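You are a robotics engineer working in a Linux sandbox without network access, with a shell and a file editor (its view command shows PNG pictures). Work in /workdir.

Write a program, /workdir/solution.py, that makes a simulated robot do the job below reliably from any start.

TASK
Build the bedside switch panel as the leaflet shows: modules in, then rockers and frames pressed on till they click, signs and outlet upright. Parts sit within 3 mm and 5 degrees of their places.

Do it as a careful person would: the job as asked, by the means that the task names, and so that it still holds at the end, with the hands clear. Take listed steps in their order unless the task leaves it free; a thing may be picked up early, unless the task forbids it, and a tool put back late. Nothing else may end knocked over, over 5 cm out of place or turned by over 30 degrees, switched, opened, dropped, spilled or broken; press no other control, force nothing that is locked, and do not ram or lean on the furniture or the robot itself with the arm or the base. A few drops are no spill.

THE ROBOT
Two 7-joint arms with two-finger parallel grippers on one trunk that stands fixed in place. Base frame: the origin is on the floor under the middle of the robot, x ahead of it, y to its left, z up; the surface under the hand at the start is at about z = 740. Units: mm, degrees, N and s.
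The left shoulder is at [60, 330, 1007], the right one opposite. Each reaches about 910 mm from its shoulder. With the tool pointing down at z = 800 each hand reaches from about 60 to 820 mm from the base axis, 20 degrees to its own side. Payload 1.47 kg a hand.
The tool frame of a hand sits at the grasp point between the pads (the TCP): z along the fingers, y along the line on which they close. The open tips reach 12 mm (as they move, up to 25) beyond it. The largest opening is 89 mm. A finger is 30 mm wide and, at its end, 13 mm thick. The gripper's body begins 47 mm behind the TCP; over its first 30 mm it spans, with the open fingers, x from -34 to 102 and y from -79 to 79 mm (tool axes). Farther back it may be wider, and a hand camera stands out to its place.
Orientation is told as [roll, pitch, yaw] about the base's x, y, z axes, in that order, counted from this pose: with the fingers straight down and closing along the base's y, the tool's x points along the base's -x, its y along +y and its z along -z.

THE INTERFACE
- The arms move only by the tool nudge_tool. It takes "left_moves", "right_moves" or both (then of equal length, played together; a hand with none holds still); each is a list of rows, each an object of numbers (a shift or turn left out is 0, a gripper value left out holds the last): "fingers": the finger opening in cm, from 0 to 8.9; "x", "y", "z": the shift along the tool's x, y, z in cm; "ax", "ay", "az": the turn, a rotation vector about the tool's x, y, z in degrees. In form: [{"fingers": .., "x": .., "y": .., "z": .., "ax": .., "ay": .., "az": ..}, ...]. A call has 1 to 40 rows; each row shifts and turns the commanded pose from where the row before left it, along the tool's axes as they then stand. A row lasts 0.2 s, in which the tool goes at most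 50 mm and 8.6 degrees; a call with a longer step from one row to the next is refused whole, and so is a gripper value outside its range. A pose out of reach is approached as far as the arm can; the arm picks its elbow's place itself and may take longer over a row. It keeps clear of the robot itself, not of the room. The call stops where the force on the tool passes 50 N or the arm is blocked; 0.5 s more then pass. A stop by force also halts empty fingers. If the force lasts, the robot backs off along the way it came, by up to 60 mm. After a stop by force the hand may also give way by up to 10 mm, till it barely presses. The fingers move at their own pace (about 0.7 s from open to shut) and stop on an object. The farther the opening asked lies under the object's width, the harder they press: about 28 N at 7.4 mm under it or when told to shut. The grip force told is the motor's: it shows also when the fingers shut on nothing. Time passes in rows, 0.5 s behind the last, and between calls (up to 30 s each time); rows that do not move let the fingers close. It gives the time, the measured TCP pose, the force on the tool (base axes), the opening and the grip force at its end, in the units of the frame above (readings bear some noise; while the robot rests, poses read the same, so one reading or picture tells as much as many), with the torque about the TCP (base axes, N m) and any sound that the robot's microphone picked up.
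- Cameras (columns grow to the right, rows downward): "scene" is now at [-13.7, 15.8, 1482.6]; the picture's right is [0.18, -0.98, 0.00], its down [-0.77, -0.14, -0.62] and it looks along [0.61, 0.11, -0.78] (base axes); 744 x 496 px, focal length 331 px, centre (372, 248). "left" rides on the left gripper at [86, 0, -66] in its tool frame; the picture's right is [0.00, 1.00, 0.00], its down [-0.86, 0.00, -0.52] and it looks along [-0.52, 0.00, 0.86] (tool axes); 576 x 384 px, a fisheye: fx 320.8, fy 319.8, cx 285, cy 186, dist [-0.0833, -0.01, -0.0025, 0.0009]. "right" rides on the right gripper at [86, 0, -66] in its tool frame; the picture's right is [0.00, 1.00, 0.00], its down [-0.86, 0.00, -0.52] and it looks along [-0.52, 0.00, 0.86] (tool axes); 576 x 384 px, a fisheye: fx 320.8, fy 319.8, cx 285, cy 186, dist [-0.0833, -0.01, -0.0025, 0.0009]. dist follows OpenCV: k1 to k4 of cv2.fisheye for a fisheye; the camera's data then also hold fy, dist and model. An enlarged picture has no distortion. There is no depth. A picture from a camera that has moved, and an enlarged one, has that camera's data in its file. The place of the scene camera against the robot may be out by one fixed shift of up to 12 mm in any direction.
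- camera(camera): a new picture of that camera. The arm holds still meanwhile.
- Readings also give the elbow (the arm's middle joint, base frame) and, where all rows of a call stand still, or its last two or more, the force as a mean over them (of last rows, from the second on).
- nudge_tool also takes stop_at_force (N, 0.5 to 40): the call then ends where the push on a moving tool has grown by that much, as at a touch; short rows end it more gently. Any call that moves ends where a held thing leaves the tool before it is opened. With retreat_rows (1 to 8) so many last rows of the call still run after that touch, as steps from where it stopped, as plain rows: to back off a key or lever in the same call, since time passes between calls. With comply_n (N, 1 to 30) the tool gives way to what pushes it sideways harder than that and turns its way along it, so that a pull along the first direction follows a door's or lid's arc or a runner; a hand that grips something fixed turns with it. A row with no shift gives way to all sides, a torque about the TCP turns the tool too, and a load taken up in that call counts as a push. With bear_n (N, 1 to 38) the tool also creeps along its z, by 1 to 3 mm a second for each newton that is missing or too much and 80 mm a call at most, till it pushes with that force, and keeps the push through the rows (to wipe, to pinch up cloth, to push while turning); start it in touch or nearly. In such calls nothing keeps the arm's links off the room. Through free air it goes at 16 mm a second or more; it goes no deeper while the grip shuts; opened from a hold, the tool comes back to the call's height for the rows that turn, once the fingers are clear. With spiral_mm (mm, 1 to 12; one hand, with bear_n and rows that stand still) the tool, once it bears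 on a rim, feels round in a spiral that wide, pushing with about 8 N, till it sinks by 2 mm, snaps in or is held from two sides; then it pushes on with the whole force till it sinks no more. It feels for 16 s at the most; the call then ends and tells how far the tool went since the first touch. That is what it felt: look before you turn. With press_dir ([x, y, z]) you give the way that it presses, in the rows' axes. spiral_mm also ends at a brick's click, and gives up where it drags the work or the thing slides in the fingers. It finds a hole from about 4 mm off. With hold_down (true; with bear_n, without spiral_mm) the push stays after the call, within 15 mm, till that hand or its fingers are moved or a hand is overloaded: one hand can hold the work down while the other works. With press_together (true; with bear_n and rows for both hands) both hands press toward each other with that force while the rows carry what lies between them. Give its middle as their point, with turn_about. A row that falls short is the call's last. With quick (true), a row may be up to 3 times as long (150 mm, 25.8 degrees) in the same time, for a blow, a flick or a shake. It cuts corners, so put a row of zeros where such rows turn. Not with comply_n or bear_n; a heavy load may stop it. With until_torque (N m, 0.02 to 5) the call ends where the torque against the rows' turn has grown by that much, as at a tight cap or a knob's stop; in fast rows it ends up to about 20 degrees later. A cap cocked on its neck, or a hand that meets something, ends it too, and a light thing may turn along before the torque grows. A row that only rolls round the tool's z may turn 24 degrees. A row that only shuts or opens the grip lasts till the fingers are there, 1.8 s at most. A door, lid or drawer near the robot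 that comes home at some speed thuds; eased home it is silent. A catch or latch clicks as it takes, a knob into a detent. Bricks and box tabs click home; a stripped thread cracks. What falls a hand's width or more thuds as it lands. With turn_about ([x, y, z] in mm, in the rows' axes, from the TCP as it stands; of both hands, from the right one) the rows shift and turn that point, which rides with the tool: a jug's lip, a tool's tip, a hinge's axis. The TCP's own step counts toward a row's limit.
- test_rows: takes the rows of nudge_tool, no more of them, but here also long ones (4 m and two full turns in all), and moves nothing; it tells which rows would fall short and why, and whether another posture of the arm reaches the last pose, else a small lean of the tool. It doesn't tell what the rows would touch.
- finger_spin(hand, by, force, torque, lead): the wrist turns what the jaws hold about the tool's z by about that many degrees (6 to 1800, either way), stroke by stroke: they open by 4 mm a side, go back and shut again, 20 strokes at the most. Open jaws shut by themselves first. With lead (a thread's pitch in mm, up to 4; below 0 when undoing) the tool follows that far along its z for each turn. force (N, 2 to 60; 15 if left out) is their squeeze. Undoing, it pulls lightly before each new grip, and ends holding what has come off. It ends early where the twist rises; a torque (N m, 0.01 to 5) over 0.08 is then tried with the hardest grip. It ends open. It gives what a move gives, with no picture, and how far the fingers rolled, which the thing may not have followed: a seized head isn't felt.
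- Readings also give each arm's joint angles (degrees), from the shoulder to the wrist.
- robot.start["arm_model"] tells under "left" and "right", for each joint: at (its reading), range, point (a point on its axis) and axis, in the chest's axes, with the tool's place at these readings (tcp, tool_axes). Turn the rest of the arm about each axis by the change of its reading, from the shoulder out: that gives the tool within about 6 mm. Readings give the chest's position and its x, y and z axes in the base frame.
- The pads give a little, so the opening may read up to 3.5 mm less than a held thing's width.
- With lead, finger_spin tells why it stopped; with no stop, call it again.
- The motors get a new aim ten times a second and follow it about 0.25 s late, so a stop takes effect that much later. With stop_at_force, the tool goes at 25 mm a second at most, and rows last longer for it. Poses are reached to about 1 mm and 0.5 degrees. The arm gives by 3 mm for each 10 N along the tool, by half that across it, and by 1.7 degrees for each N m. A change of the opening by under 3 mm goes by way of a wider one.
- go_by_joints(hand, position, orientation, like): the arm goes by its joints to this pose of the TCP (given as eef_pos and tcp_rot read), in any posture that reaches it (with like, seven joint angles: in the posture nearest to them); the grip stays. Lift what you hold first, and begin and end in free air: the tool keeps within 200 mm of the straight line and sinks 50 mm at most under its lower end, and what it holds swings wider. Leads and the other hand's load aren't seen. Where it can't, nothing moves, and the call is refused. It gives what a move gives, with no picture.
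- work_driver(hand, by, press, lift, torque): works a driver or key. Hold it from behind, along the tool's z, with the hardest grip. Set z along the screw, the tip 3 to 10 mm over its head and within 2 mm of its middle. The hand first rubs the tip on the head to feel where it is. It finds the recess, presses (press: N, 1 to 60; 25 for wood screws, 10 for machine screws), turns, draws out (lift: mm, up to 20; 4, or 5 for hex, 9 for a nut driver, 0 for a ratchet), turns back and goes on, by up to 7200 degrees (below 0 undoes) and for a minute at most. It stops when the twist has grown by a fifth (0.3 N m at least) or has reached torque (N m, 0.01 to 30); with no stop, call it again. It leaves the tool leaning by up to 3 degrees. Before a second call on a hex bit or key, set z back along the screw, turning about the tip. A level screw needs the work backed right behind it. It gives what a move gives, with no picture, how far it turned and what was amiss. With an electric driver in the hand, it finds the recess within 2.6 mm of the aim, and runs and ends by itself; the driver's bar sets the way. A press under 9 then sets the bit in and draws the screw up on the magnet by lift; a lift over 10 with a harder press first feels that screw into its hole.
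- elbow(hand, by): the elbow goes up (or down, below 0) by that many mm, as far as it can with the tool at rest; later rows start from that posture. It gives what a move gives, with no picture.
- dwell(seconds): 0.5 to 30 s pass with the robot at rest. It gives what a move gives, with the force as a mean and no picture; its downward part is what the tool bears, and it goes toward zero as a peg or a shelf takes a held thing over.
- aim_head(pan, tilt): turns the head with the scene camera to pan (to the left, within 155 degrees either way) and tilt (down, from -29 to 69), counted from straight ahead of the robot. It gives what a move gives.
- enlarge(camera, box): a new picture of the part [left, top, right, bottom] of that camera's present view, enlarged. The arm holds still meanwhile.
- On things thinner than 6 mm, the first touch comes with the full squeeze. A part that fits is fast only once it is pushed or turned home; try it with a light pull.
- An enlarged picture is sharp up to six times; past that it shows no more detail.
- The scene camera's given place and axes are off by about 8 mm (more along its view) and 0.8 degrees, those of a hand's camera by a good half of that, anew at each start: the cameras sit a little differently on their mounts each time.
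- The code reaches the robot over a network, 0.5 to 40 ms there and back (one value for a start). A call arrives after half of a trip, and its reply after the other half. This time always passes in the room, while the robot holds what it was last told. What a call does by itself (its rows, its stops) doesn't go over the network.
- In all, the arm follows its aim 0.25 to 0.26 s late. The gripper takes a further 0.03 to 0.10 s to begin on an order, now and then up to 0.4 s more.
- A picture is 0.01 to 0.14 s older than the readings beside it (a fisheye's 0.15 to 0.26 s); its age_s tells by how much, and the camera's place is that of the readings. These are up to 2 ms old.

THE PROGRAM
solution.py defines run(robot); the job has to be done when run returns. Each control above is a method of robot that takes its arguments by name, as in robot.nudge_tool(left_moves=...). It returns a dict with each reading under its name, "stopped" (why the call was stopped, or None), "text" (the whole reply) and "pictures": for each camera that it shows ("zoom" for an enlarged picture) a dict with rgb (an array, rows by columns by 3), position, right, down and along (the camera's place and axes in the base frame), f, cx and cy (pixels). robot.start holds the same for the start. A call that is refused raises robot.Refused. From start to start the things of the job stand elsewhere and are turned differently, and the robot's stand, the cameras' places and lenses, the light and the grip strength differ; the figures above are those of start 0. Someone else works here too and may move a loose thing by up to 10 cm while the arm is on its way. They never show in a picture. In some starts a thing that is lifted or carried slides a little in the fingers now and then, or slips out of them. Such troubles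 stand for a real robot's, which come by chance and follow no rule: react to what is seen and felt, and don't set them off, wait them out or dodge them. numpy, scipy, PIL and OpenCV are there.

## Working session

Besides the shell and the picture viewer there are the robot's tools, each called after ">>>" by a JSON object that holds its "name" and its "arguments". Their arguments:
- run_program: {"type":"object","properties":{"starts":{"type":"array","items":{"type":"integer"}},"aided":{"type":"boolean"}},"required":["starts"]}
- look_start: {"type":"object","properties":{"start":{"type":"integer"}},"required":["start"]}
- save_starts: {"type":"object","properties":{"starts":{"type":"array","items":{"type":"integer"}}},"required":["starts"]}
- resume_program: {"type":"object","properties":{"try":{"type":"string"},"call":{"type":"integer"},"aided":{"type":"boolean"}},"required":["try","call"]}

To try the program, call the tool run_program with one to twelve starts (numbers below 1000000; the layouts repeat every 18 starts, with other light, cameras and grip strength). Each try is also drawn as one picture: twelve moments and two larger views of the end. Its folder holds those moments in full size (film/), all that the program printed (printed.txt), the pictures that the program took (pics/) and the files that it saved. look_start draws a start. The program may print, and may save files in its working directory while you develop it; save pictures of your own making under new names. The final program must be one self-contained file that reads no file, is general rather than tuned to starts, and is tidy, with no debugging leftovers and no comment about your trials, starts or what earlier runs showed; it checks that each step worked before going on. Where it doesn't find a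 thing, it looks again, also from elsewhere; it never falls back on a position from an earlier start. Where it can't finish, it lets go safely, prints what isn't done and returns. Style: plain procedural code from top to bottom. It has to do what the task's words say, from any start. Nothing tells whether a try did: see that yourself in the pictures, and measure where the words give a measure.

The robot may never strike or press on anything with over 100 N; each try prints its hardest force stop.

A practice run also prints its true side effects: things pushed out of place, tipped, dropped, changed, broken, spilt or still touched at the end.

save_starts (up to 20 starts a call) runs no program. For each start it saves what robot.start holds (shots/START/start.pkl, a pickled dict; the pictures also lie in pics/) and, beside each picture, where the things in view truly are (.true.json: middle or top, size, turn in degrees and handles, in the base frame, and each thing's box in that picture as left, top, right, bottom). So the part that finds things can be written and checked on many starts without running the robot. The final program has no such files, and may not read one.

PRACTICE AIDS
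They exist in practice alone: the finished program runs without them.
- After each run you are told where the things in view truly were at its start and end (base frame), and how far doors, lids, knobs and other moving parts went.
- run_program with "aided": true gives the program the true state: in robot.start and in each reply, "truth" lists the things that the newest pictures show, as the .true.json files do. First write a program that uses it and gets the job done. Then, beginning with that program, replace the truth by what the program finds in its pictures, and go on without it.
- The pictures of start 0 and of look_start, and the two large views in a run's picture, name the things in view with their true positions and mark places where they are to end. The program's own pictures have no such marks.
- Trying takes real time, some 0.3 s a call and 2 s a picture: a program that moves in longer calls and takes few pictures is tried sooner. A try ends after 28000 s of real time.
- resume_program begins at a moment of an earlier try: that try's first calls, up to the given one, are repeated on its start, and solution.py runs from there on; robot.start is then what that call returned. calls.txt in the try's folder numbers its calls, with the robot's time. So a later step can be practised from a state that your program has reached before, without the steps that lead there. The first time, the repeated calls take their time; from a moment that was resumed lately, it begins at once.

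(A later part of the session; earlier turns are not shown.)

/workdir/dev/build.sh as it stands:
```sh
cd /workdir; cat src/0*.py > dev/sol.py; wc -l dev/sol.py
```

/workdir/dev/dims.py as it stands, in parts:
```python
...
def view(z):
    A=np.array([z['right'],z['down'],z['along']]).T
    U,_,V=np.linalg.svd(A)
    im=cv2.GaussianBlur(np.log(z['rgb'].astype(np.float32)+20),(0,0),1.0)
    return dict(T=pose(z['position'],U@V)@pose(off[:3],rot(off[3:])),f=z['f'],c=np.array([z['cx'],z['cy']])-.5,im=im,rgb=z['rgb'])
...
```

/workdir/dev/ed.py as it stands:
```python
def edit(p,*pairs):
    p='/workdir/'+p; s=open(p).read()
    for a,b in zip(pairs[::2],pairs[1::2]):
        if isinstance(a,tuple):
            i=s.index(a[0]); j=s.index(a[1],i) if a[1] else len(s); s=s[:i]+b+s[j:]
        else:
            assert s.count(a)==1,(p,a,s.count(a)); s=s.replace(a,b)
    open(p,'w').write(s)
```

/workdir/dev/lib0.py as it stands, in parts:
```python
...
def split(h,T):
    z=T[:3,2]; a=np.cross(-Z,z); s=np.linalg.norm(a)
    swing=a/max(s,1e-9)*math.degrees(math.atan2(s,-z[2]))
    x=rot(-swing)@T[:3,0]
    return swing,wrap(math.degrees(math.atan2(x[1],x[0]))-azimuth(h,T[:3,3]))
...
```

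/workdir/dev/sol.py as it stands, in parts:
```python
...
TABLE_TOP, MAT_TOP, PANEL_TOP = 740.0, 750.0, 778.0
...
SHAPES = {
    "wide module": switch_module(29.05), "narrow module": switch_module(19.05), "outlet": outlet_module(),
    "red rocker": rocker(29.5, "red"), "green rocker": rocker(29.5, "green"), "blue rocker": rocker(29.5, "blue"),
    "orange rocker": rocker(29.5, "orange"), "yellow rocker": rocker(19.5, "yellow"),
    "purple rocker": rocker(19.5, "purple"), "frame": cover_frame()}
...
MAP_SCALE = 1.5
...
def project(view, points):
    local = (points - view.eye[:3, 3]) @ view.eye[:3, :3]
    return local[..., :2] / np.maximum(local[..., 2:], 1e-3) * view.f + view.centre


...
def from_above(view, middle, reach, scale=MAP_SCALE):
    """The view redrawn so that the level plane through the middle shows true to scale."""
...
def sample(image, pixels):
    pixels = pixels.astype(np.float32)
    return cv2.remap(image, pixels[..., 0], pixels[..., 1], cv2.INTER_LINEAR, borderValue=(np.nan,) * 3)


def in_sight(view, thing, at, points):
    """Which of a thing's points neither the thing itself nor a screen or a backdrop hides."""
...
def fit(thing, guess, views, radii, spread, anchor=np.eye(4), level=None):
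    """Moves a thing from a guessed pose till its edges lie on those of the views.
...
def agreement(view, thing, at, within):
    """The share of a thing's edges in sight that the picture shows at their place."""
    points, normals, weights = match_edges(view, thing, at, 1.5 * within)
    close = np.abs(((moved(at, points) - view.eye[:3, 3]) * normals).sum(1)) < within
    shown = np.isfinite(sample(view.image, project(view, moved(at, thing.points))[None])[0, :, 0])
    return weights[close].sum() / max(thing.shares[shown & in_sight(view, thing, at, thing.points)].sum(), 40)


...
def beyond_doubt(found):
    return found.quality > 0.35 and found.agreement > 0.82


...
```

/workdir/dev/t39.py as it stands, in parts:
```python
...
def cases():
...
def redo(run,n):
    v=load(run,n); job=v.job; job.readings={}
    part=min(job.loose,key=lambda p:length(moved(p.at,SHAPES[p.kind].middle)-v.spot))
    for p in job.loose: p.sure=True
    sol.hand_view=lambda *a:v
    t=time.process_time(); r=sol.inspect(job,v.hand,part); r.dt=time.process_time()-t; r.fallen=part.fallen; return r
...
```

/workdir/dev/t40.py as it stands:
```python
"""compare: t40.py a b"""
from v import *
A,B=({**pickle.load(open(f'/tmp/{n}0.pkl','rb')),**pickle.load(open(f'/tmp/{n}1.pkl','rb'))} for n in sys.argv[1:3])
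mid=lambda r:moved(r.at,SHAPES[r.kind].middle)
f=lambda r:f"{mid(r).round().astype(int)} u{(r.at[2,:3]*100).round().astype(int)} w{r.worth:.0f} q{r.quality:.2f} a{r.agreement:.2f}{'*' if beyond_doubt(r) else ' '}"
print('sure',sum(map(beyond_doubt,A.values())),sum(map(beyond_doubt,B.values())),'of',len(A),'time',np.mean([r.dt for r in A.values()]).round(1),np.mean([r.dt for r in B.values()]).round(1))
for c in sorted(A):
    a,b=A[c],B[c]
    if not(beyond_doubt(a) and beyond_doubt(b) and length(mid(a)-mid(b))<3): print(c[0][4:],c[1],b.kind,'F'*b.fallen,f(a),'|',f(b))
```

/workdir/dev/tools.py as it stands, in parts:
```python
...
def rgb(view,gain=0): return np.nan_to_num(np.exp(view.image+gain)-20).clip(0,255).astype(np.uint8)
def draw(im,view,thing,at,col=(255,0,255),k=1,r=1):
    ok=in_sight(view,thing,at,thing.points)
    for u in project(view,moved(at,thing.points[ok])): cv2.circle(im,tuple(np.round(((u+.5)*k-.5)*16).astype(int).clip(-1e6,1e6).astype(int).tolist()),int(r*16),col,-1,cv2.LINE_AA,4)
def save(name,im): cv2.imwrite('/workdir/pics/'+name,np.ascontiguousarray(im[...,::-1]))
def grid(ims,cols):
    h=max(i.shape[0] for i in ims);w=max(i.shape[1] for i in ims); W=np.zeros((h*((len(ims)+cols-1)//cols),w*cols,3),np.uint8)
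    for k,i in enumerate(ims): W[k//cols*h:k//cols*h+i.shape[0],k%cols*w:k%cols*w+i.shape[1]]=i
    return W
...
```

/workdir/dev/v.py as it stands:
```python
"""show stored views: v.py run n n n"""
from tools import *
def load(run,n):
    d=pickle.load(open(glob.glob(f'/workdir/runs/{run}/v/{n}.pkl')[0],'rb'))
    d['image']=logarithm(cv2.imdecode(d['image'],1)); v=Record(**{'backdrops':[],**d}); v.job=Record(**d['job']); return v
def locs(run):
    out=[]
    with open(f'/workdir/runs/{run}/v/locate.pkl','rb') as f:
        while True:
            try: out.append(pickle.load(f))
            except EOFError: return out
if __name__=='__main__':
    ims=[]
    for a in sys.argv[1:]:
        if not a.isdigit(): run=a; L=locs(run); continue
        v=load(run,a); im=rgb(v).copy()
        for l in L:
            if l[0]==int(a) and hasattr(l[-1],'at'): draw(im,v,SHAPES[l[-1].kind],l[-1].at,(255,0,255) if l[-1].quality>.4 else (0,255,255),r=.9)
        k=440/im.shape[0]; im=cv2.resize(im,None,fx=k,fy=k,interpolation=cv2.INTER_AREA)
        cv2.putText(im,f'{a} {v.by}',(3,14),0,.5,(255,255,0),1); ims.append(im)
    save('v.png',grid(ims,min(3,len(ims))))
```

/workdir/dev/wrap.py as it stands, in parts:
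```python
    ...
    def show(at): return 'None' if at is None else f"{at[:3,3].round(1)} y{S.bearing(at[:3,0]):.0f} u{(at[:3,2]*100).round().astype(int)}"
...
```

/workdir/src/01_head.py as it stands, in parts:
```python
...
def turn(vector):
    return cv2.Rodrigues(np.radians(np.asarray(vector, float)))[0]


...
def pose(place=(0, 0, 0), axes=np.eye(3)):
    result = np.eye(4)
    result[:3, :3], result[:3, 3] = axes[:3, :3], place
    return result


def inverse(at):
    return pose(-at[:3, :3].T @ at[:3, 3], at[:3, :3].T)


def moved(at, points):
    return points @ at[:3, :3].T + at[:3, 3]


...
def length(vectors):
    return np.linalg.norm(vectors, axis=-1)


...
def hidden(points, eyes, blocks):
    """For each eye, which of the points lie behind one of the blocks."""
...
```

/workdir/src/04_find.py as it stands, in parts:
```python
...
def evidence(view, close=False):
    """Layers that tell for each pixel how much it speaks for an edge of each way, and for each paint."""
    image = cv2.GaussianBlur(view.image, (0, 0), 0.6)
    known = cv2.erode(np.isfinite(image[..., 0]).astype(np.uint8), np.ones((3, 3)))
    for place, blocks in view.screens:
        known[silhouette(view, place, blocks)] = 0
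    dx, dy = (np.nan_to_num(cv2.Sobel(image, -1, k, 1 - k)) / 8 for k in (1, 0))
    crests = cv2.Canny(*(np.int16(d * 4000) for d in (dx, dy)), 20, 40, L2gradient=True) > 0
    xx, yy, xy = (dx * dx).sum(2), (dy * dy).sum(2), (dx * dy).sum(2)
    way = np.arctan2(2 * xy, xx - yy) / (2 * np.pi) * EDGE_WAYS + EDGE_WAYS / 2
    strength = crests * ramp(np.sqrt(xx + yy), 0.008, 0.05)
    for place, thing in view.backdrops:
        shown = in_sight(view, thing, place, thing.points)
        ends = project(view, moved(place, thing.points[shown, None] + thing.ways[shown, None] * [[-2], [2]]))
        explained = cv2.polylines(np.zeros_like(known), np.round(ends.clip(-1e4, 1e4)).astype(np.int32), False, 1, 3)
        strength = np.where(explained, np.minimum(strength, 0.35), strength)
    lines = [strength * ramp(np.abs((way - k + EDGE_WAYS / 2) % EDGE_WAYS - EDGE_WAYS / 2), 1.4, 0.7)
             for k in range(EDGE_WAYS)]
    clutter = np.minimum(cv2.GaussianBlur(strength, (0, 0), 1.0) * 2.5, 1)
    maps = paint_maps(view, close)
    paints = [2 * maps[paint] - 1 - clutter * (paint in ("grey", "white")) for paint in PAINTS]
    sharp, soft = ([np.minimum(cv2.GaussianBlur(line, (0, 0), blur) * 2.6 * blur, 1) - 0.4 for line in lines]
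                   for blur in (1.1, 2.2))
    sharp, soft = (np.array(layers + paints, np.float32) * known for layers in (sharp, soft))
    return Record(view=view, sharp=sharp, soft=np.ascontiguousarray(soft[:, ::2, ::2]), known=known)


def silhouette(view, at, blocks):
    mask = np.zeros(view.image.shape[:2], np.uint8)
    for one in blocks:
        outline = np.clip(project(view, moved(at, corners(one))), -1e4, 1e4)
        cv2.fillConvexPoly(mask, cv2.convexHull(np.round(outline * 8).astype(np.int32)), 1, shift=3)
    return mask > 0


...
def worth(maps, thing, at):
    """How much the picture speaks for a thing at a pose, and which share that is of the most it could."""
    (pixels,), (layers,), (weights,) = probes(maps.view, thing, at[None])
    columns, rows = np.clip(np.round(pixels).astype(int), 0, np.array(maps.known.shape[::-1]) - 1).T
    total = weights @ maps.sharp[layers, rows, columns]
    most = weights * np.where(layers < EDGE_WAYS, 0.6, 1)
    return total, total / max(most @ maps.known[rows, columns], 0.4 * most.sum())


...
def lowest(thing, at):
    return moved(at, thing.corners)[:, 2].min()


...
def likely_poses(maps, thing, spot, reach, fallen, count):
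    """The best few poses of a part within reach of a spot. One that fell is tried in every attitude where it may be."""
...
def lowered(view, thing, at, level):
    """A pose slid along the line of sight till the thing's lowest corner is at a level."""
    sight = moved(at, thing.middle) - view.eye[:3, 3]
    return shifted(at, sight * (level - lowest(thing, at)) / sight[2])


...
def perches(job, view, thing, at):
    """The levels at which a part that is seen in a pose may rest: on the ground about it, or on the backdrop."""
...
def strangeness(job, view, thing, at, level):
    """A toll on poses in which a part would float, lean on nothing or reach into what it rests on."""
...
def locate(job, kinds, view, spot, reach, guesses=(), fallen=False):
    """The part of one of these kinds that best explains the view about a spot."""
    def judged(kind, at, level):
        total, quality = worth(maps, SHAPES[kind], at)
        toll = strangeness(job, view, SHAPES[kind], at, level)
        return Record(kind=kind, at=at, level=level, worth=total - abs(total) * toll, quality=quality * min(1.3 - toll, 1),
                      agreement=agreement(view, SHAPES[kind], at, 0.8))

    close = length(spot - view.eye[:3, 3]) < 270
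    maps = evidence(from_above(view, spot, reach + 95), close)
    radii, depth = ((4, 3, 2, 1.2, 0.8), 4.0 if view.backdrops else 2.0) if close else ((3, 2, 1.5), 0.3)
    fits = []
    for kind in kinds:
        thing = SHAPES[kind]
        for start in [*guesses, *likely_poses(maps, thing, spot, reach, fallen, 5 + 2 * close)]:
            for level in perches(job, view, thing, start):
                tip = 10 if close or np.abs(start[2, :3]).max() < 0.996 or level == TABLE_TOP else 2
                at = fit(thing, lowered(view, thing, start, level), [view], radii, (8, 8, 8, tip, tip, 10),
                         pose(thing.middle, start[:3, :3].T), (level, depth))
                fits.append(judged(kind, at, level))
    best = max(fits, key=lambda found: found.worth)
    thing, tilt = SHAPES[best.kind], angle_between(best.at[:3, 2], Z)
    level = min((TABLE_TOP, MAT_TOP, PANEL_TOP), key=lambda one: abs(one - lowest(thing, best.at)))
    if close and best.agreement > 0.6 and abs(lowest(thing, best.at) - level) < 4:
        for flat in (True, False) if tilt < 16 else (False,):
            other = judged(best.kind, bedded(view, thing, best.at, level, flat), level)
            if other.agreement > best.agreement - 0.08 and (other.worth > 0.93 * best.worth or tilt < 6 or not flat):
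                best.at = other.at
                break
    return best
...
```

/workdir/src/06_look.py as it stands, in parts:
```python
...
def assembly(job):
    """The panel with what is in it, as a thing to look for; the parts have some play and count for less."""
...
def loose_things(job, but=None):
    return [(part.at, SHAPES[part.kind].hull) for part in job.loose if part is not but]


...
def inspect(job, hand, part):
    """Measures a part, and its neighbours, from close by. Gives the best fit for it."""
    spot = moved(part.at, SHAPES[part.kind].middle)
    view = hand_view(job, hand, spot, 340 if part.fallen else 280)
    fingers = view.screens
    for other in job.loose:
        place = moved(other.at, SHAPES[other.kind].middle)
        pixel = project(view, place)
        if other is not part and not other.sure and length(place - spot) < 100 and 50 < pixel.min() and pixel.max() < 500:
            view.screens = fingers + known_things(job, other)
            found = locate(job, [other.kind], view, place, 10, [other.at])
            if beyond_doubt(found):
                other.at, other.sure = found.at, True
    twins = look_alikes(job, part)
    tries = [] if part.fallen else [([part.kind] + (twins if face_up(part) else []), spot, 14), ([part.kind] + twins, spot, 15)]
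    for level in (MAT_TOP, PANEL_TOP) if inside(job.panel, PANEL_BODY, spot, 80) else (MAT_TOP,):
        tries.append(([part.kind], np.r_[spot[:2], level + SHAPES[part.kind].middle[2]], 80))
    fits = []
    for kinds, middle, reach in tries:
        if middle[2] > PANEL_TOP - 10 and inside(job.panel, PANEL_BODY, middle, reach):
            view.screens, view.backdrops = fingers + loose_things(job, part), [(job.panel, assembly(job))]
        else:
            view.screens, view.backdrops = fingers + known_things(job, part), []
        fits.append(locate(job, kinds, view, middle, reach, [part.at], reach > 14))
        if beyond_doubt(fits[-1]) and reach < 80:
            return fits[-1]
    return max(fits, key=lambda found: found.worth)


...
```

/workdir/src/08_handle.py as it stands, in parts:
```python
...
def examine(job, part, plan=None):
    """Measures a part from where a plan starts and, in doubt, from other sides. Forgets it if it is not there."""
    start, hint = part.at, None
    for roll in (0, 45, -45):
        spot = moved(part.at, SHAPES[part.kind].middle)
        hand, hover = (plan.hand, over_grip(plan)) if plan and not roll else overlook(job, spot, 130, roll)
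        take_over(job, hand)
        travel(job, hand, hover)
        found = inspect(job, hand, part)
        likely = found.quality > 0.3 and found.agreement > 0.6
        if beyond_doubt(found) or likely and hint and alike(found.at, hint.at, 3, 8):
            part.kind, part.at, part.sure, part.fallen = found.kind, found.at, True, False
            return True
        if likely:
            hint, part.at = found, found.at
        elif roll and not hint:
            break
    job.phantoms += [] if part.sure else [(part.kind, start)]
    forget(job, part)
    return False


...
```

```bash
cd /workdir/dev; python3 - <<'EOF'
from ed import edit
edit('src/04_find.py',('    for place, thing in view.backdrops:\n        shown','    lines = [strength'),'''    behind, plainness = np.zeros((0, 3)), np.zeros(0)
    for place, thing in view.backdrops:
        shown = in_sight(view, thing, place, thing.points)
        behind = moved(place, thing.points[shown])
        plainness = np.nan_to_num(sample(cv2.dilate(strength, np.ones((3, 3))), project(view, behind)[None])[0])
        ends = project(view, behind[:, None] + (thing.ways[shown] @ place[:3, :3].T)[:, None] * [[-2], [2]])
        explained = cv2.polylines(np.zeros_like(known), np.round(ends.clip(-1e4, 1e4)).astype(np.int32), False, 1, 3)
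        strength = np.where(explained, np.minimum(strength, 0.35), strength)
''','''    return Record(view=view, sharp=sharp, soft=np.ascontiguousarray(soft[:, ::2, ::2]), known=known)
''','''    return Record(view=view, sharp=sharp, soft=np.ascontiguousarray(soft[:, ::2, ::2]), known=known,
                  behind=behind, plainness=plainness)
''','''    """How much the picture speaks for a thing at a pose, and which share that is of the most it could."""
''','''    """How much the picture speaks for a thing at a pose, and which share that is of the most it could.

    Edges of the backdrop that show where the thing would cover them speak against it."""
''','''    total = weights @ maps.sharp[layers, rows, columns]
''','''    back = inverse(at)
    covered = hidden(moved(back, maps.behind), moved(back, maps.view.eye[:3, 3]), thing.hull + [[1.5], [-1.5]])
    total = weights @ maps.sharp[layers, rows, columns] - 2.5 * maps.plainness @ covered
''','''        known[silhouette(view, place, blocks)] = 0
''','''        known[silhouette(view, place, np.asarray(blocks) + [[-0.7], [0.7]])] = 0
''')
edit('src/06_look.py','''            view.screens, view.backdrops = fingers + loose_things(job, part), [(job.panel, assembly(job))]
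''','''            view.screens, view.backdrops = fingers + loose_things(job, part), []
            panel = fit(assembly(job), job.panel, [view], (3, 2, 1.2, 0.8), (2, 2, 2, 0.2, 0.2, 0.5))
            view.backdrops = [(panel, assembly(job))]
''')
EOF
sh build.sh; python3 - <<'EOF'
import pickle
C=pickle.load(open('/tmp/cases.pkl','rb'))
drop={('023_start1',n) for n in (96,97,98,99,100,101,102,103,104,116,117,118,119,121,122,123,73,74)}
pickle.dump([c for c in C if c not in drop],open('/tmp/cases.pkl','wb'))
EOF
sed -i 's/for c in sorted(A):/for c in sorted(set(A)\&set(B)):/' t40.py; export OMP_NUM_THREADS=1; (python3 t39.py n2 0 & python3 t39.py n2 1; wait); python3 t40.py new n2
```

```text
1855 dev/sol.py
Still running in the background as job /tmp/bash_jobs.1000/ff7307d40d6b (pid 7460).
```

```bash
cat /tmp/bash_jobs.1000/ff7307d40d6b/stdout /tmp/bash_jobs.1000/ff7307d40d6b/stderr | awk -F'|' '{split($1,a," "); print a[1],a[2],a[3],a[4],"|",$2, "(was", a[length(a)-2],a[length(a)-1],a[length(a)]")"}'
```

```text
1855 dev/sol.py   |  (was dev/sol.py  )
sure 68 58 of |  (was time 17.1 16.7)
start1 24 wide module |  [618   6 767] u[   2    2 -100] w243 q0.73 a0.81  (was w243 q0.73 a0.81)
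start1 54 narrow module |  [401  31 758] u[-28  -1  96] w76 q0.36 a0.52  (was w83 q0.34 a0.67)
start1 55 narrow module |  [404 102 760] u[-13   3  99] w76 q0.43 a0.56  (was w91 q0.36 a0.70)
start1 56 narrow module |  [400 111 758] u[-13  -1 -99] w91 q0.37 a0.46  (was w81 q0.28 a0.51)
start1 67 narrow module |  [420  64 801] u[ 32  38 -87] w69 q0.47 a0.67  (was w67 q0.44 a0.68)
start1 68 narrow module |  [404 128 765] u[ 27  41 -87] w74 q0.41 a0.54  (was w81 q0.34 a0.60)
start1 70 narrow module |  [560 186 773] u[-70  70  15] w112 q0.78 a1.00* (was w86 q0.47 a0.78)
start1 71 narrow module |  [ 406 -134  768] u[ 36  12 -93] w79 q0.38 a0.59  (was w79 q0.38 a0.59)
start1 72 narrow module |  [ 405 -131  768] u[-25   5 -97] w96 q0.38 a0.53  (was w80 q0.43 a0.63)
start1 83 narrow module |  [558 -23 767] u[-58  -5 -81] w54 q0.29 a0.35  (was w55 q0.29 a0.35)
start1 84 narrow module |  [556  35 771] u[ 25  34 -91] w61 q0.28 a0.58  (was w80 q0.31 a0.29)
start1 85 narrow module |  [560  77 761] u[100   6   4] w44 q0.17 a0.30  (was w49 q0.17 a0.64)
start1 115 narrow module |  [419 -15 802] u[-33  44 -84] w63 q0.42 a0.45  (was w74 q0.51 a0.85*)
start1 120 narrow module |  [ 406 -135  769] u[ 36  13 -92] w77 q0.36 a0.58  (was w86 q0.43 a0.64)
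start1 129 narrow module |  [540 489 766] u[54 46 70] w96 q0.39 a0.68  (was w95 q0.38 a0.60)
start1 130 narrow module |  [424 341 762] u[-97  -4  23] w72 q0.28 a0.54  (was w65 q0.28 a0.48)
start4 11 wide module |  [586  99 758] u[-24  12 -96] w102 q0.38 a0.52  (was w121 q0.67 a0.93*)
start4 12 wide module |  [583 145 759] u[  4 -27 -96] w98 q0.35 a0.40  (was w98 q0.35 a0.40)
start4 33 wide module |  [376  22 795] u[  0   0 100] w180 q0.60 a0.80  (was w186 q0.61 a0.80)
start4 36 wide module |  [441  -1 772] u[  2   6 100] w215 q0.67 a0.86* (was w203 q0.63 a0.78)
start4 54 narrow module |  [366 -29 792] u[-97  22   7] w129 q0.44 a0.76  (was w148 q0.51 a0.76)
start4 117 frame F |  [323  50 799] u[  2  -3 100] w264 q0.35 a0.70  (was w316 q0.43 a0.69)
start4 118 frame F |  [321  49 800] u[  1  -1 100] w428 q0.58 a0.81  (was w482 q0.65 a0.81)
start4 127 frame F |  [ 320 -286  773] u[40 -2 91] w441 q0.63 a0.79  (was w443 q0.64 a0.79)
start4 130 frame [ |  [ 320 -286  772] u[38  1 92] w591 q0.83 a1.00* (was w367 q0.57 a0.66)
start4 131 frame [ |  [ 320 -286  773] u[39 -2 92] w398 q0.61 a0.73  (was w400 q0.62 a0.73)
start5 50 narrow module |  [256  25 765] u[ 34  44 -83] w54 q0.47 a0.68  (was w60 q0.44 a0.68)
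start5 51 narrow module |  [335  67 796] u[ 11  18 -98] w56 q0.27 a0.82  (was w75 q0.36 a0.81)
start5 64 narrow module |  [276   8 797] u[ 90  24 -36] w75 q0.63 a0.43  (was w69 q0.49 a0.69)
start5 65 narrow module |  [264 -63 786] u[-31  40 -86] w69 q0.33 a0.73  (was w68 q0.49 a0.88*)
start5 70 narrow module |  [418  57 774] u[ -1 100   5] w112 q0.65 a0.73  (was w119 q0.75 a0.95*)
start5 99 orange rocker |  [375  97 783] u[   0   -3 -100] w130 q0.49 a0.83* (was w140 q0.53 a0.79)
start6 45 outlet F |  [ 417 -206  789] u[ 79 -57  22] w182 q0.40 a0.53  (was w182 q0.40 a0.53)
start6 46 outlet F |  [ 304 -290  790] u[78 47 42] w169 q0.42 a0.55  (was w166 q0.40 a0.55)
start6 100 green rocker |  [465  52 755] u[  -3    2 -100] w197 q0.75 a0.74  (was w197 q0.75 a0.74)
start6 134 yellow rocker |  [294 -18 804] u[-52  76 -38] w82 q0.60 a0.77  (was w88 q0.43 a0.82*)
```

```bash
cd /workdir/dev; cat > t41.py <<'EOF'
"""draw results: t41.py name run:n ..."""
from v import *
A={**pickle.load(open(f'/tmp/{sys.argv[1]}0.pkl','rb')),**pickle.load(open(f'/tmp/{sys.argv[1]}1.pkl','rb'))}
ims=[]
for a in sys.argv[2:]:
    s,n=a.split(':'); c=[k for k in A if k[0].endswith('start'+s) and k[1]==int(n)][0]; v=load(*c); r=A[c]; im=rgb(v).copy(); v.screens=[]; draw(im,v,SHAPES[r.kind],r.at,r=1.1)
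    im=cv2.resize(im,(400,400),interpolation=cv2.INTER_AREA); cv2.putText(im,a+' '+r.kind,(3,14),0,.5,(255,255,0),1); ims.append(im)
save('v.png',grid(ims,min(4,len(ims))))
EOF
python3 t41.py n2 4:11 5:70 6:134 6:45 6:46 5:50 5:64 4:54
```

```text
(no output)
```

View /workdir/pics/v.png

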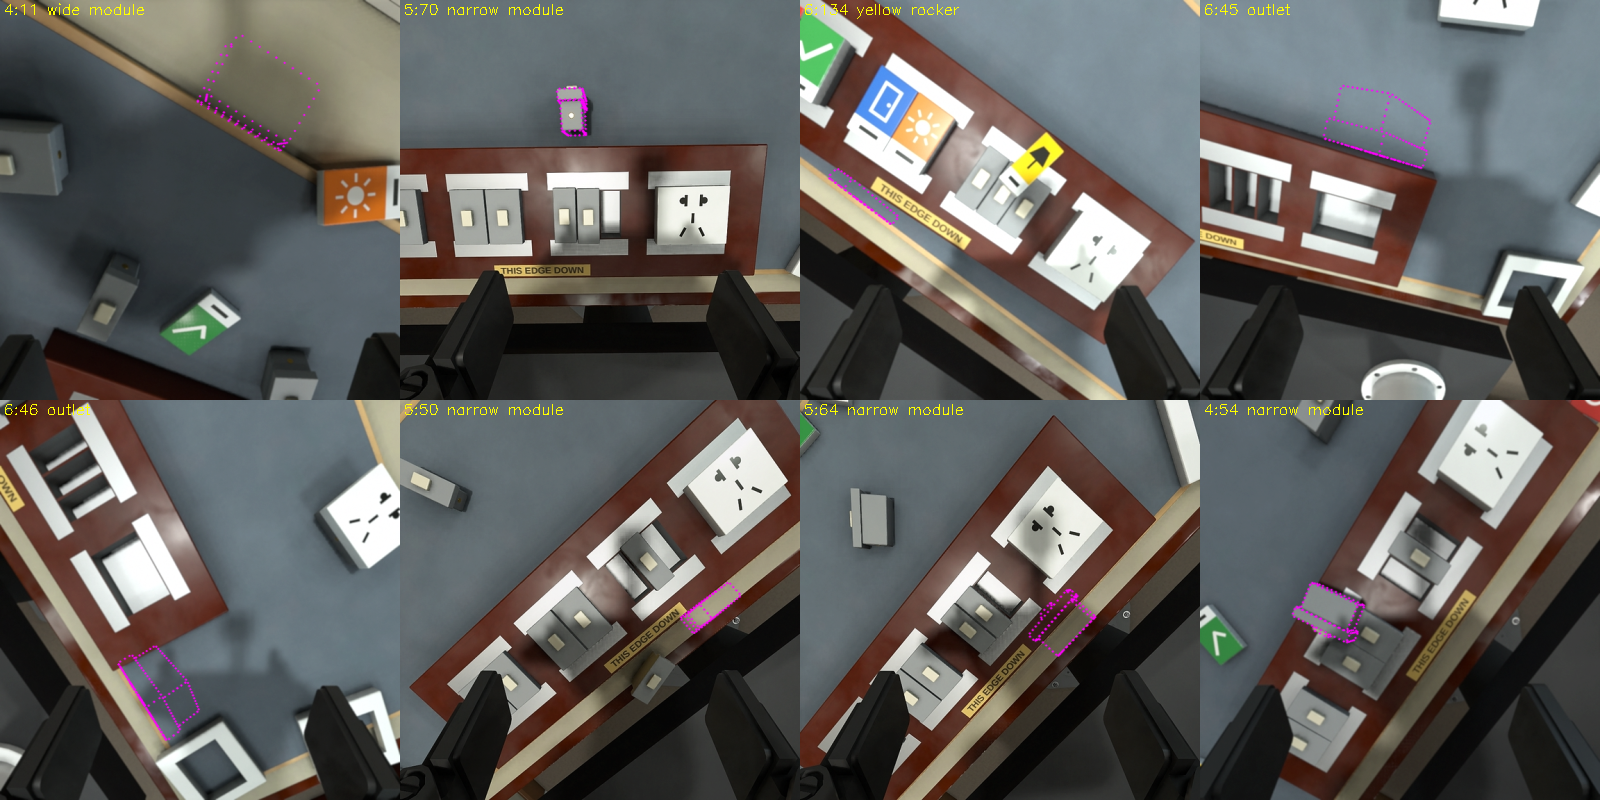

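```bash
cd /workdir/dev; python3 - <<'EOF'
from ed import edit
edit('src/04_find.py',('    behind, plainness = np.zeros((0, 3))','    lines = [strength'),'''    rulings = cv2.HoughLinesP(np.uint8(crests), 1, np.pi / 720, 90, minLineLength=105 * MAP_SCALE, maxLineGap=3)
    explained = [] if rulings is None else list(rulings.reshape(-1, 2, 2))
    behind, plainness = np.zeros((0, 3)), np.zeros(0)
    for place, thing in view.backdrops:
        shown = in_sight(view, thing, place, thing.points)
        behind = moved(place, thing.points[shown])
        plainness = np.nan_to_num(sample(cv2.dilate(strength, np.ones((3, 3))), project(view, behind)[None])[0])
        ends = project(view, behind[:, None] + (thing.ways[shown] @ place[:3, :3].T)[:, None] * [[-2], [2]])
        explained += list(np.round(ends.clip(-1e4, 1e4)).astype(np.int32))
    strength = np.where(cv2.polylines(np.zeros_like(known), explained, False, 1, 3), np.minimum(strength, 0.35), strength)
''')
EOF
sh build.sh; cat > t42.py <<'EOF'
from t39 import *
import t39
L=[]; f=sol.worth
def g(maps,thing,at):
    r=f(maps,thing,at); m=Record(**{**vars(maps),'plainness':maps.plainness*0}); L.append((r,f(m,thing,at)[0],at,maps,thing)); return r
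sol.worth=g
s,n=sys.argv[1].split(':'); r=redo(s,int(n)); print(r.kind,show(r.at),r.worth,r.quality,r.agreement)
L.sort(key=lambda l:-l[1]); v=load(s,n)
for l in L[:8]: print('w%.0f q%.2f raw%.0f'%(*l[0],l[1]),show(l[2]),'a%.2f'%agreement(v,l[4],l[2],.8),'toll%.2f'%strangeness(v.job,l[3].view,l[4],l[2],lowest(l[4],l[2])))
m=L[0][3]; im=rgb(m.view).copy(); e=(np.clip(m.sharp[:8].max(0)+.4,0,1)*255).astype(np.uint8); draw(im,m.view,L[0][4],L[0][2],r=.6)
save('v.png',cv2.resize(np.hstack([im,np.dstack([e]*3)]),None,fx=1.5,fy=1.5))
EOF
python3 t42.py 023_start6:134
```

```text
1857 dev/sol.py
yellow rocker [385.8 -95.5 785. ] yaw -98.0 up [ 0.27 -0.04  0.96] 62.81835357759838 0.3093861741240399 0.8204804804804805
w81 q0.38 raw96 [386.8 -96.3 778.1] yaw -96.1 up [ 0.11 -0.    0.99] a0.76 toll0.62
w73 q0.34 raw94 [385.8 -95.5 785. ] yaw -98.0 up [ 0.27 -0.04  0.96] a0.82 toll0.04
w65 q0.31 raw92 [385.5 -95.4 786.6] yaw -98.1 up [ 0.29 -0.03  0.96] a0.82 toll0.04
w65 q0.31 raw92 [385.6 -95.5 786.4] yaw -98.1 up [ 0.29 -0.03  0.96] a0.84 toll0.04
w58 q0.32 raw85 [385.5 -95.6 786.5] yaw -97.9 up [ 0.29 -0.02  0.96] a0.81 toll0.04
w58 q0.32 raw85 [385.5 -95.5 786.8] yaw -97.9 up [ 0.29 -0.02  0.96] a0.83 toll0.04
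w54 q0.25 raw84 [385.6 -96.7 785.8] yaw -96.1 up [0.23 0.16 0.96] a0.80 toll0.04
w71 q0.39 raw83 [386.8 -96.1 778.1] yaw -97.2 up [0.11 0.03 0.99] a0.75 toll0.66
```

View /workdir/pics/v.png

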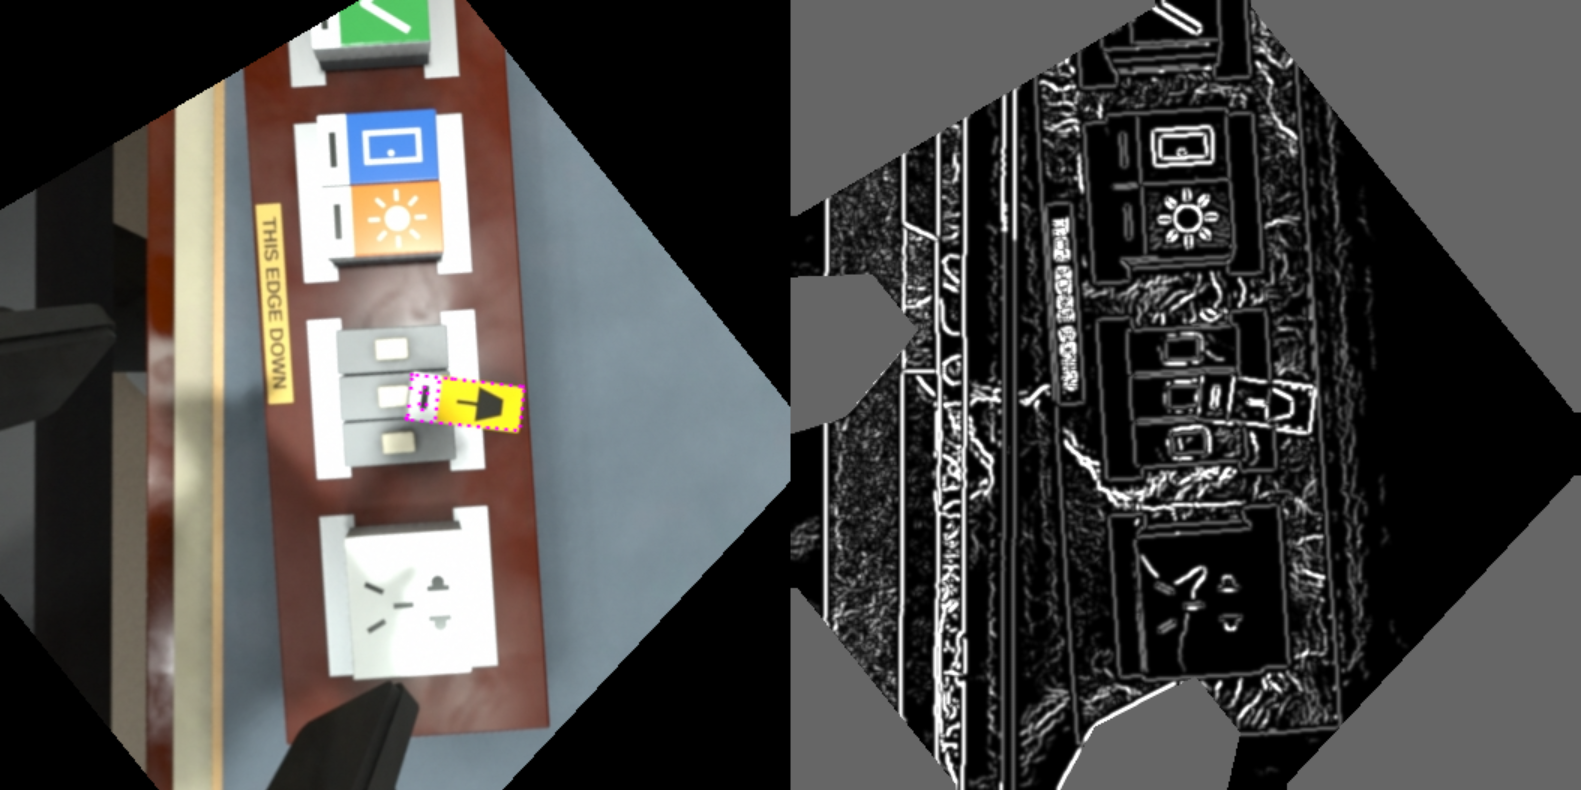

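```bash
cd /workdir/dev; python3 - <<'EOF'
from ed import edit
edit('src/04_find.py','- 2.5 * maps.plainness @ covered','- max(4 * (maps.plainness - 0.35) @ covered, 0)')
from v import *
R={n:{**pickle.load(open(f'/tmp/{n}0.pkl','rb')),**pickle.load(open(f'/tmp/{n}1.pkl','rb'))} for n in ('old','new','n2')}
C=[c for c in sorted(R['n2']) if not all(beyond_doubt(R[n][c]) for n in R) and c not in [('023_start1',n) for n in (84,85,130,68,72,56)]]
pickle.dump(C,open('/tmp/cases.pkl','wb')); print(len(C))
EOF
sh build.sh; export OMP_NUM_THREADS=1; (python3 t39.py n3 0 & python3 t39.py n3 1; wait); python3 t40.py n2 n3 | awk -F'|' '{split($1,a," "); print a[1],a[2],a[3],a[4],"|",$2, "(was", a[length(a)-2],a[length(a)-1],a[length(a)]")"}'
```

```text
42
1857 dev/sol.py
sure 58 18 of |  (was time 16.7 15.2)
start1 24 wide module |  [618   6 767] u[   2    2 -100] w243 q0.73 a0.81  (was w243 q0.73 a0.81)
start1 54 narrow module |  [403 157 764] u[ 30  40 -87] w74 q0.34 a0.47  (was w76 q0.36 a0.52)
start1 55 narrow module |  [404 102 760] u[-13   3  99] w76 q0.43 a0.56  (was w76 q0.43 a0.56)
start1 67 narrow module |  [420  64 801] u[ 32  38 -87] w69 q0.47 a0.67  (was w69 q0.47 a0.67)
start1 71 narrow module |  [ 406 -134  768] u[ 36  12 -93] w79 q0.38 a0.59  (was w79 q0.38 a0.59)
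start1 83 narrow module |  [558 -23 767] u[-58  -5 -81] w54 q0.29 a0.35  (was w54 q0.29 a0.35)
start1 115 narrow module |  [419 -15 802] u[-33  44 -84] w63 q0.42 a0.45  (was w63 q0.42 a0.45)
start1 120 narrow module |  [ 406 -135  769] u[ 36  13 -92] w77 q0.36 a0.58  (was w77 q0.36 a0.58)
start1 129 narrow module |  [540 489 766] u[54 46 70] w96 q0.39 a0.68  (was w96 q0.39 a0.68)
start4 11 wide module |  [506 191 767] u[  0   0 100] w121 q0.67 a0.93* (was w102 q0.38 a0.52)
start4 12 wide module |  [583 145 759] u[  4 -27 -96] w98 q0.35 a0.40  (was w98 q0.35 a0.40)
start4 33 wide module |  [376  22 795] u[  0   0 100] w188 q0.62 a0.80  (was w180 q0.60 a0.80)
start4 54 narrow module |  [366 -29 792] u[-97  22   7] w148 q0.50 a0.76  (was w129 q0.44 a0.76)
start4 117 frame F |  [323  50 799] u[  2  -3 100] w322 q0.42 a0.70  (was w264 q0.35 a0.70)
start4 118 frame F |  [321  49 800] u[  1  -1 100] w476 q0.64 a0.81  (was w428 q0.58 a0.81)
start4 127 frame F |  [ 320 -286  773] u[40 -2 91] w443 q0.64 a0.79  (was w441 q0.63 a0.79)
start4 130 frame [ |  [ 320 -288  776] u[39  8 92] w368 q0.57 a0.66  (was w591 q0.83 a1.00*)
start4 131 frame [ |  [ 320 -286  772] u[40 -1 92] w529 q0.81 a0.98* (was w398 q0.61 a0.73)
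start5 50 narrow module |  [256  25 765] u[ 34  44 -83] w53 q0.46 a0.68  (was w54 q0.47 a0.68)
start5 51 narrow module |  [335  67 796] u[ 11  18 -98] w56 q0.27 a0.82  (was w56 q0.27 a0.82)
start5 64 narrow module |  [276   8 797] u[ 90  24 -36] w72 q0.60 a0.43  (was w75 q0.63 a0.43)
start5 65 narrow module |  [257 -69 768] u[39 71 59] w43 q0.21 a0.58  (was w69 q0.33 a0.73)
start5 70 narrow module |  [418  57 774] u[ -1 100   5] w112 q0.65 a0.73  (was w112 q0.65 a0.73)
start6 45 outlet F |  [ 315 -295  786] u[79 15 59] w179 q0.41 a0.56  (was w182 q0.40 a0.53)
start6 46 outlet F |  [ 304 -287  782] u[ 18  42 -89] w156 q0.44 a0.60  (was w169 q0.42 a0.55)
start6 100 green rocker |  [465  52 755] u[  -3    2 -100] w197 q0.75 a0.74  (was w197 q0.75 a0.74)
start6 134 yellow rocker |  [387 -96 789] u[  0 -28  96] w78 q0.39 a0.82* (was w82 q0.60 a0.77)
```

```bash
cd /workdir/dev; python3 - <<'EOF'
from ed import edit
edit('src/04_find.py','''cv2.HoughLinesP(np.uint8(crests), 1, np.pi / 720, 90, minLineLength=105 * MAP_SCALE, maxLineGap=3)''',
'''cv2.HoughLinesP(cv2.dilate(np.uint8(strength > 0.8), np.ones((3, 3))), 1, np.pi / 720, 120,
                              minLineLength=105 * MAP_SCALE, maxLineGap=2)''',
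('    close = length(spot - view.eye','    thing, tilt = SHAPES[best.kind]'),'''    def fitted(kind, start, level):
        thing = SHAPES[kind]
        tip = 10 if close or np.abs(start[2, :3]).max() < 0.996 or level == TABLE_TOP else 2
        return judged(kind, fit(thing, lowered(view, thing, start, level), [view], radii, (8, 8, 8, tip, tip, 10),
                                pose(thing.middle, start[:3, :3].T), (level, depth)), level)

    close = length(spot - view.eye[:3, 3]) < 270
    maps = evidence(from_above(view, spot, reach + 95), close)
    radii, depth = ((4, 3, 2, 1.2, 0.8), 4.0 if view.backdrops else 2.0) if close else ((3, 2, 1.5), 0.3)
    fits = [fitted(kind, start, level) for kind in kinds
            for start in [*guesses, *likely_poses(maps, SHAPES[kind], spot, reach, fallen, 5 + 2 * close)]
            for level in perches(job, view, SHAPES[kind], start)]
    best = max(fits, key=lambda found: found.worth)
    if close and best.agreement < 0.9:
        middle = moved(best.at, SHAPES[best.kind].middle)
        fits += [fitted(best.kind, pose(middle, turn(way * 9)) @ pose(-middle) @ best.at, best.level)
                 for way in (Z * 0, X, -X, Y, -Y, X + Y, X - Y, Y - X, -X - Y)]
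        best = max(fits, key=lambda found: found.worth)
''')
EOF
sh build.sh; export OMP_NUM_THREADS=1; (python3 t39.py n4 0 & python3 t39.py n4 1; wait); python3 t40.py n3 n4 | awk -F'|' '{split($1,a," "); print a[1],a[2],a[3],a[4],"|",$2, "(was", a[length(a)-2],a[length(a)-1],a[length(a)]")"}'
```

```text
1863 dev/sol.py
sure 18 23 of |  (was time 15.2 14.8)
start1 24 wide module |  [618   6 767] u[   2    2 -100] w256 q0.78 a0.88* (was w243 q0.73 a0.81)
start1 54 narrow module |  [473  65 789] u[  8  56 -82] w74 q0.30 a0.69  (was w74 q0.34 a0.47)
start1 55 narrow module |  [344 100 759] u[  8  22 -97] w71 q0.28 a0.55  (was w76 q0.43 a0.56)
start1 67 narrow module |  [478  65 784] u[  8  47 -88] w43 q0.17 a0.61  (was w69 q0.47 a0.67)
start1 71 narrow module |  [ 427 -134  774] u[-68  67  29] w105 q0.35 a0.60  (was w79 q0.38 a0.59)
start1 83 wide module |  [607  45 769] u[-38   5 -92] w26 q0.20 a0.53  (was w54 q0.29 a0.35)
start1 115 narrow module |  [478  65 784] u[  7  48 -88] w53 q0.21 a0.60  (was w63 q0.42 a0.45)
start1 120 narrow module |  [ 427 -134  774] u[-71  64  29] w107 q0.36 a0.60  (was w77 q0.36 a0.58)
start1 129 narrow module |  [540 489 766] u[54 46 70] w96 q0.39 a0.68  (was w96 q0.39 a0.68)
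start4 12 wide module |  [509 105 768] u[-23   3 -97] w67 q0.30 a0.34  (was w98 q0.35 a0.40)
start4 33 wide module |  [376  22 795] u[ -1   0 100] w191 q0.64 a0.81  (was w188 q0.62 a0.80)
start4 54 narrow module |  [366 -29 792] u[-97  22   7] w147 q0.50 a0.76  (was w148 q0.50 a0.76)
start4 117 frame F |  [321  49 799] u[  2  -2 100] w497 q0.65 a0.87* (was w322 q0.42 a0.70)
start4 118 frame F |  [321  49 799] u[ -3   2 100] w504 q0.68 a0.84* (was w476 q0.64 a0.81)
start4 127 frame F |  [ 320 -286  773] u[40 -2 92] w530 q0.75 a0.94* (was w443 q0.64 a0.79)
start4 130 frame [ |  [ 320 -286  772] u[38  1 92] w591 q0.83 a1.00* (was w368 q0.57 a0.66)
start5 50 narrow module |  [340  70 804] u[ 11  63 -77] w33 q0.13 a0.71  (was w53 q0.46 a0.68)
start5 51 narrow module |  [335  67 796] u[ 11  18 -98] w56 q0.27 a0.82  (was w56 q0.27 a0.82)
start5 64 narrow module |  [334  25 796] u[  8 -13 -99] w48 q0.25 a0.85  (was w72 q0.60 a0.43)
start5 65 narrow module |  [334  26 796] u[ -2  14 -99] w53 q0.27 a0.80  (was w43 q0.21 a0.58)
start5 70 narrow module |  [418  57 774] u[ -1 100   5] w112 q0.65 a0.73  (was w112 q0.65 a0.73)
start6 45 outlet F |  [ 317 -294  789] u[-58 -56  59] w180 q0.43 a0.56  (was w179 q0.41 a0.56)
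start6 46 outlet F |  [ 304 -287  782] u[ 18  42 -89] w155 q0.44 a0.60  (was w156 q0.44 a0.60)
start6 100 green rocker |  [465  52 755] u[  -3    2 -100] w210 q0.80 a0.76  (was w197 q0.75 a0.74)
```

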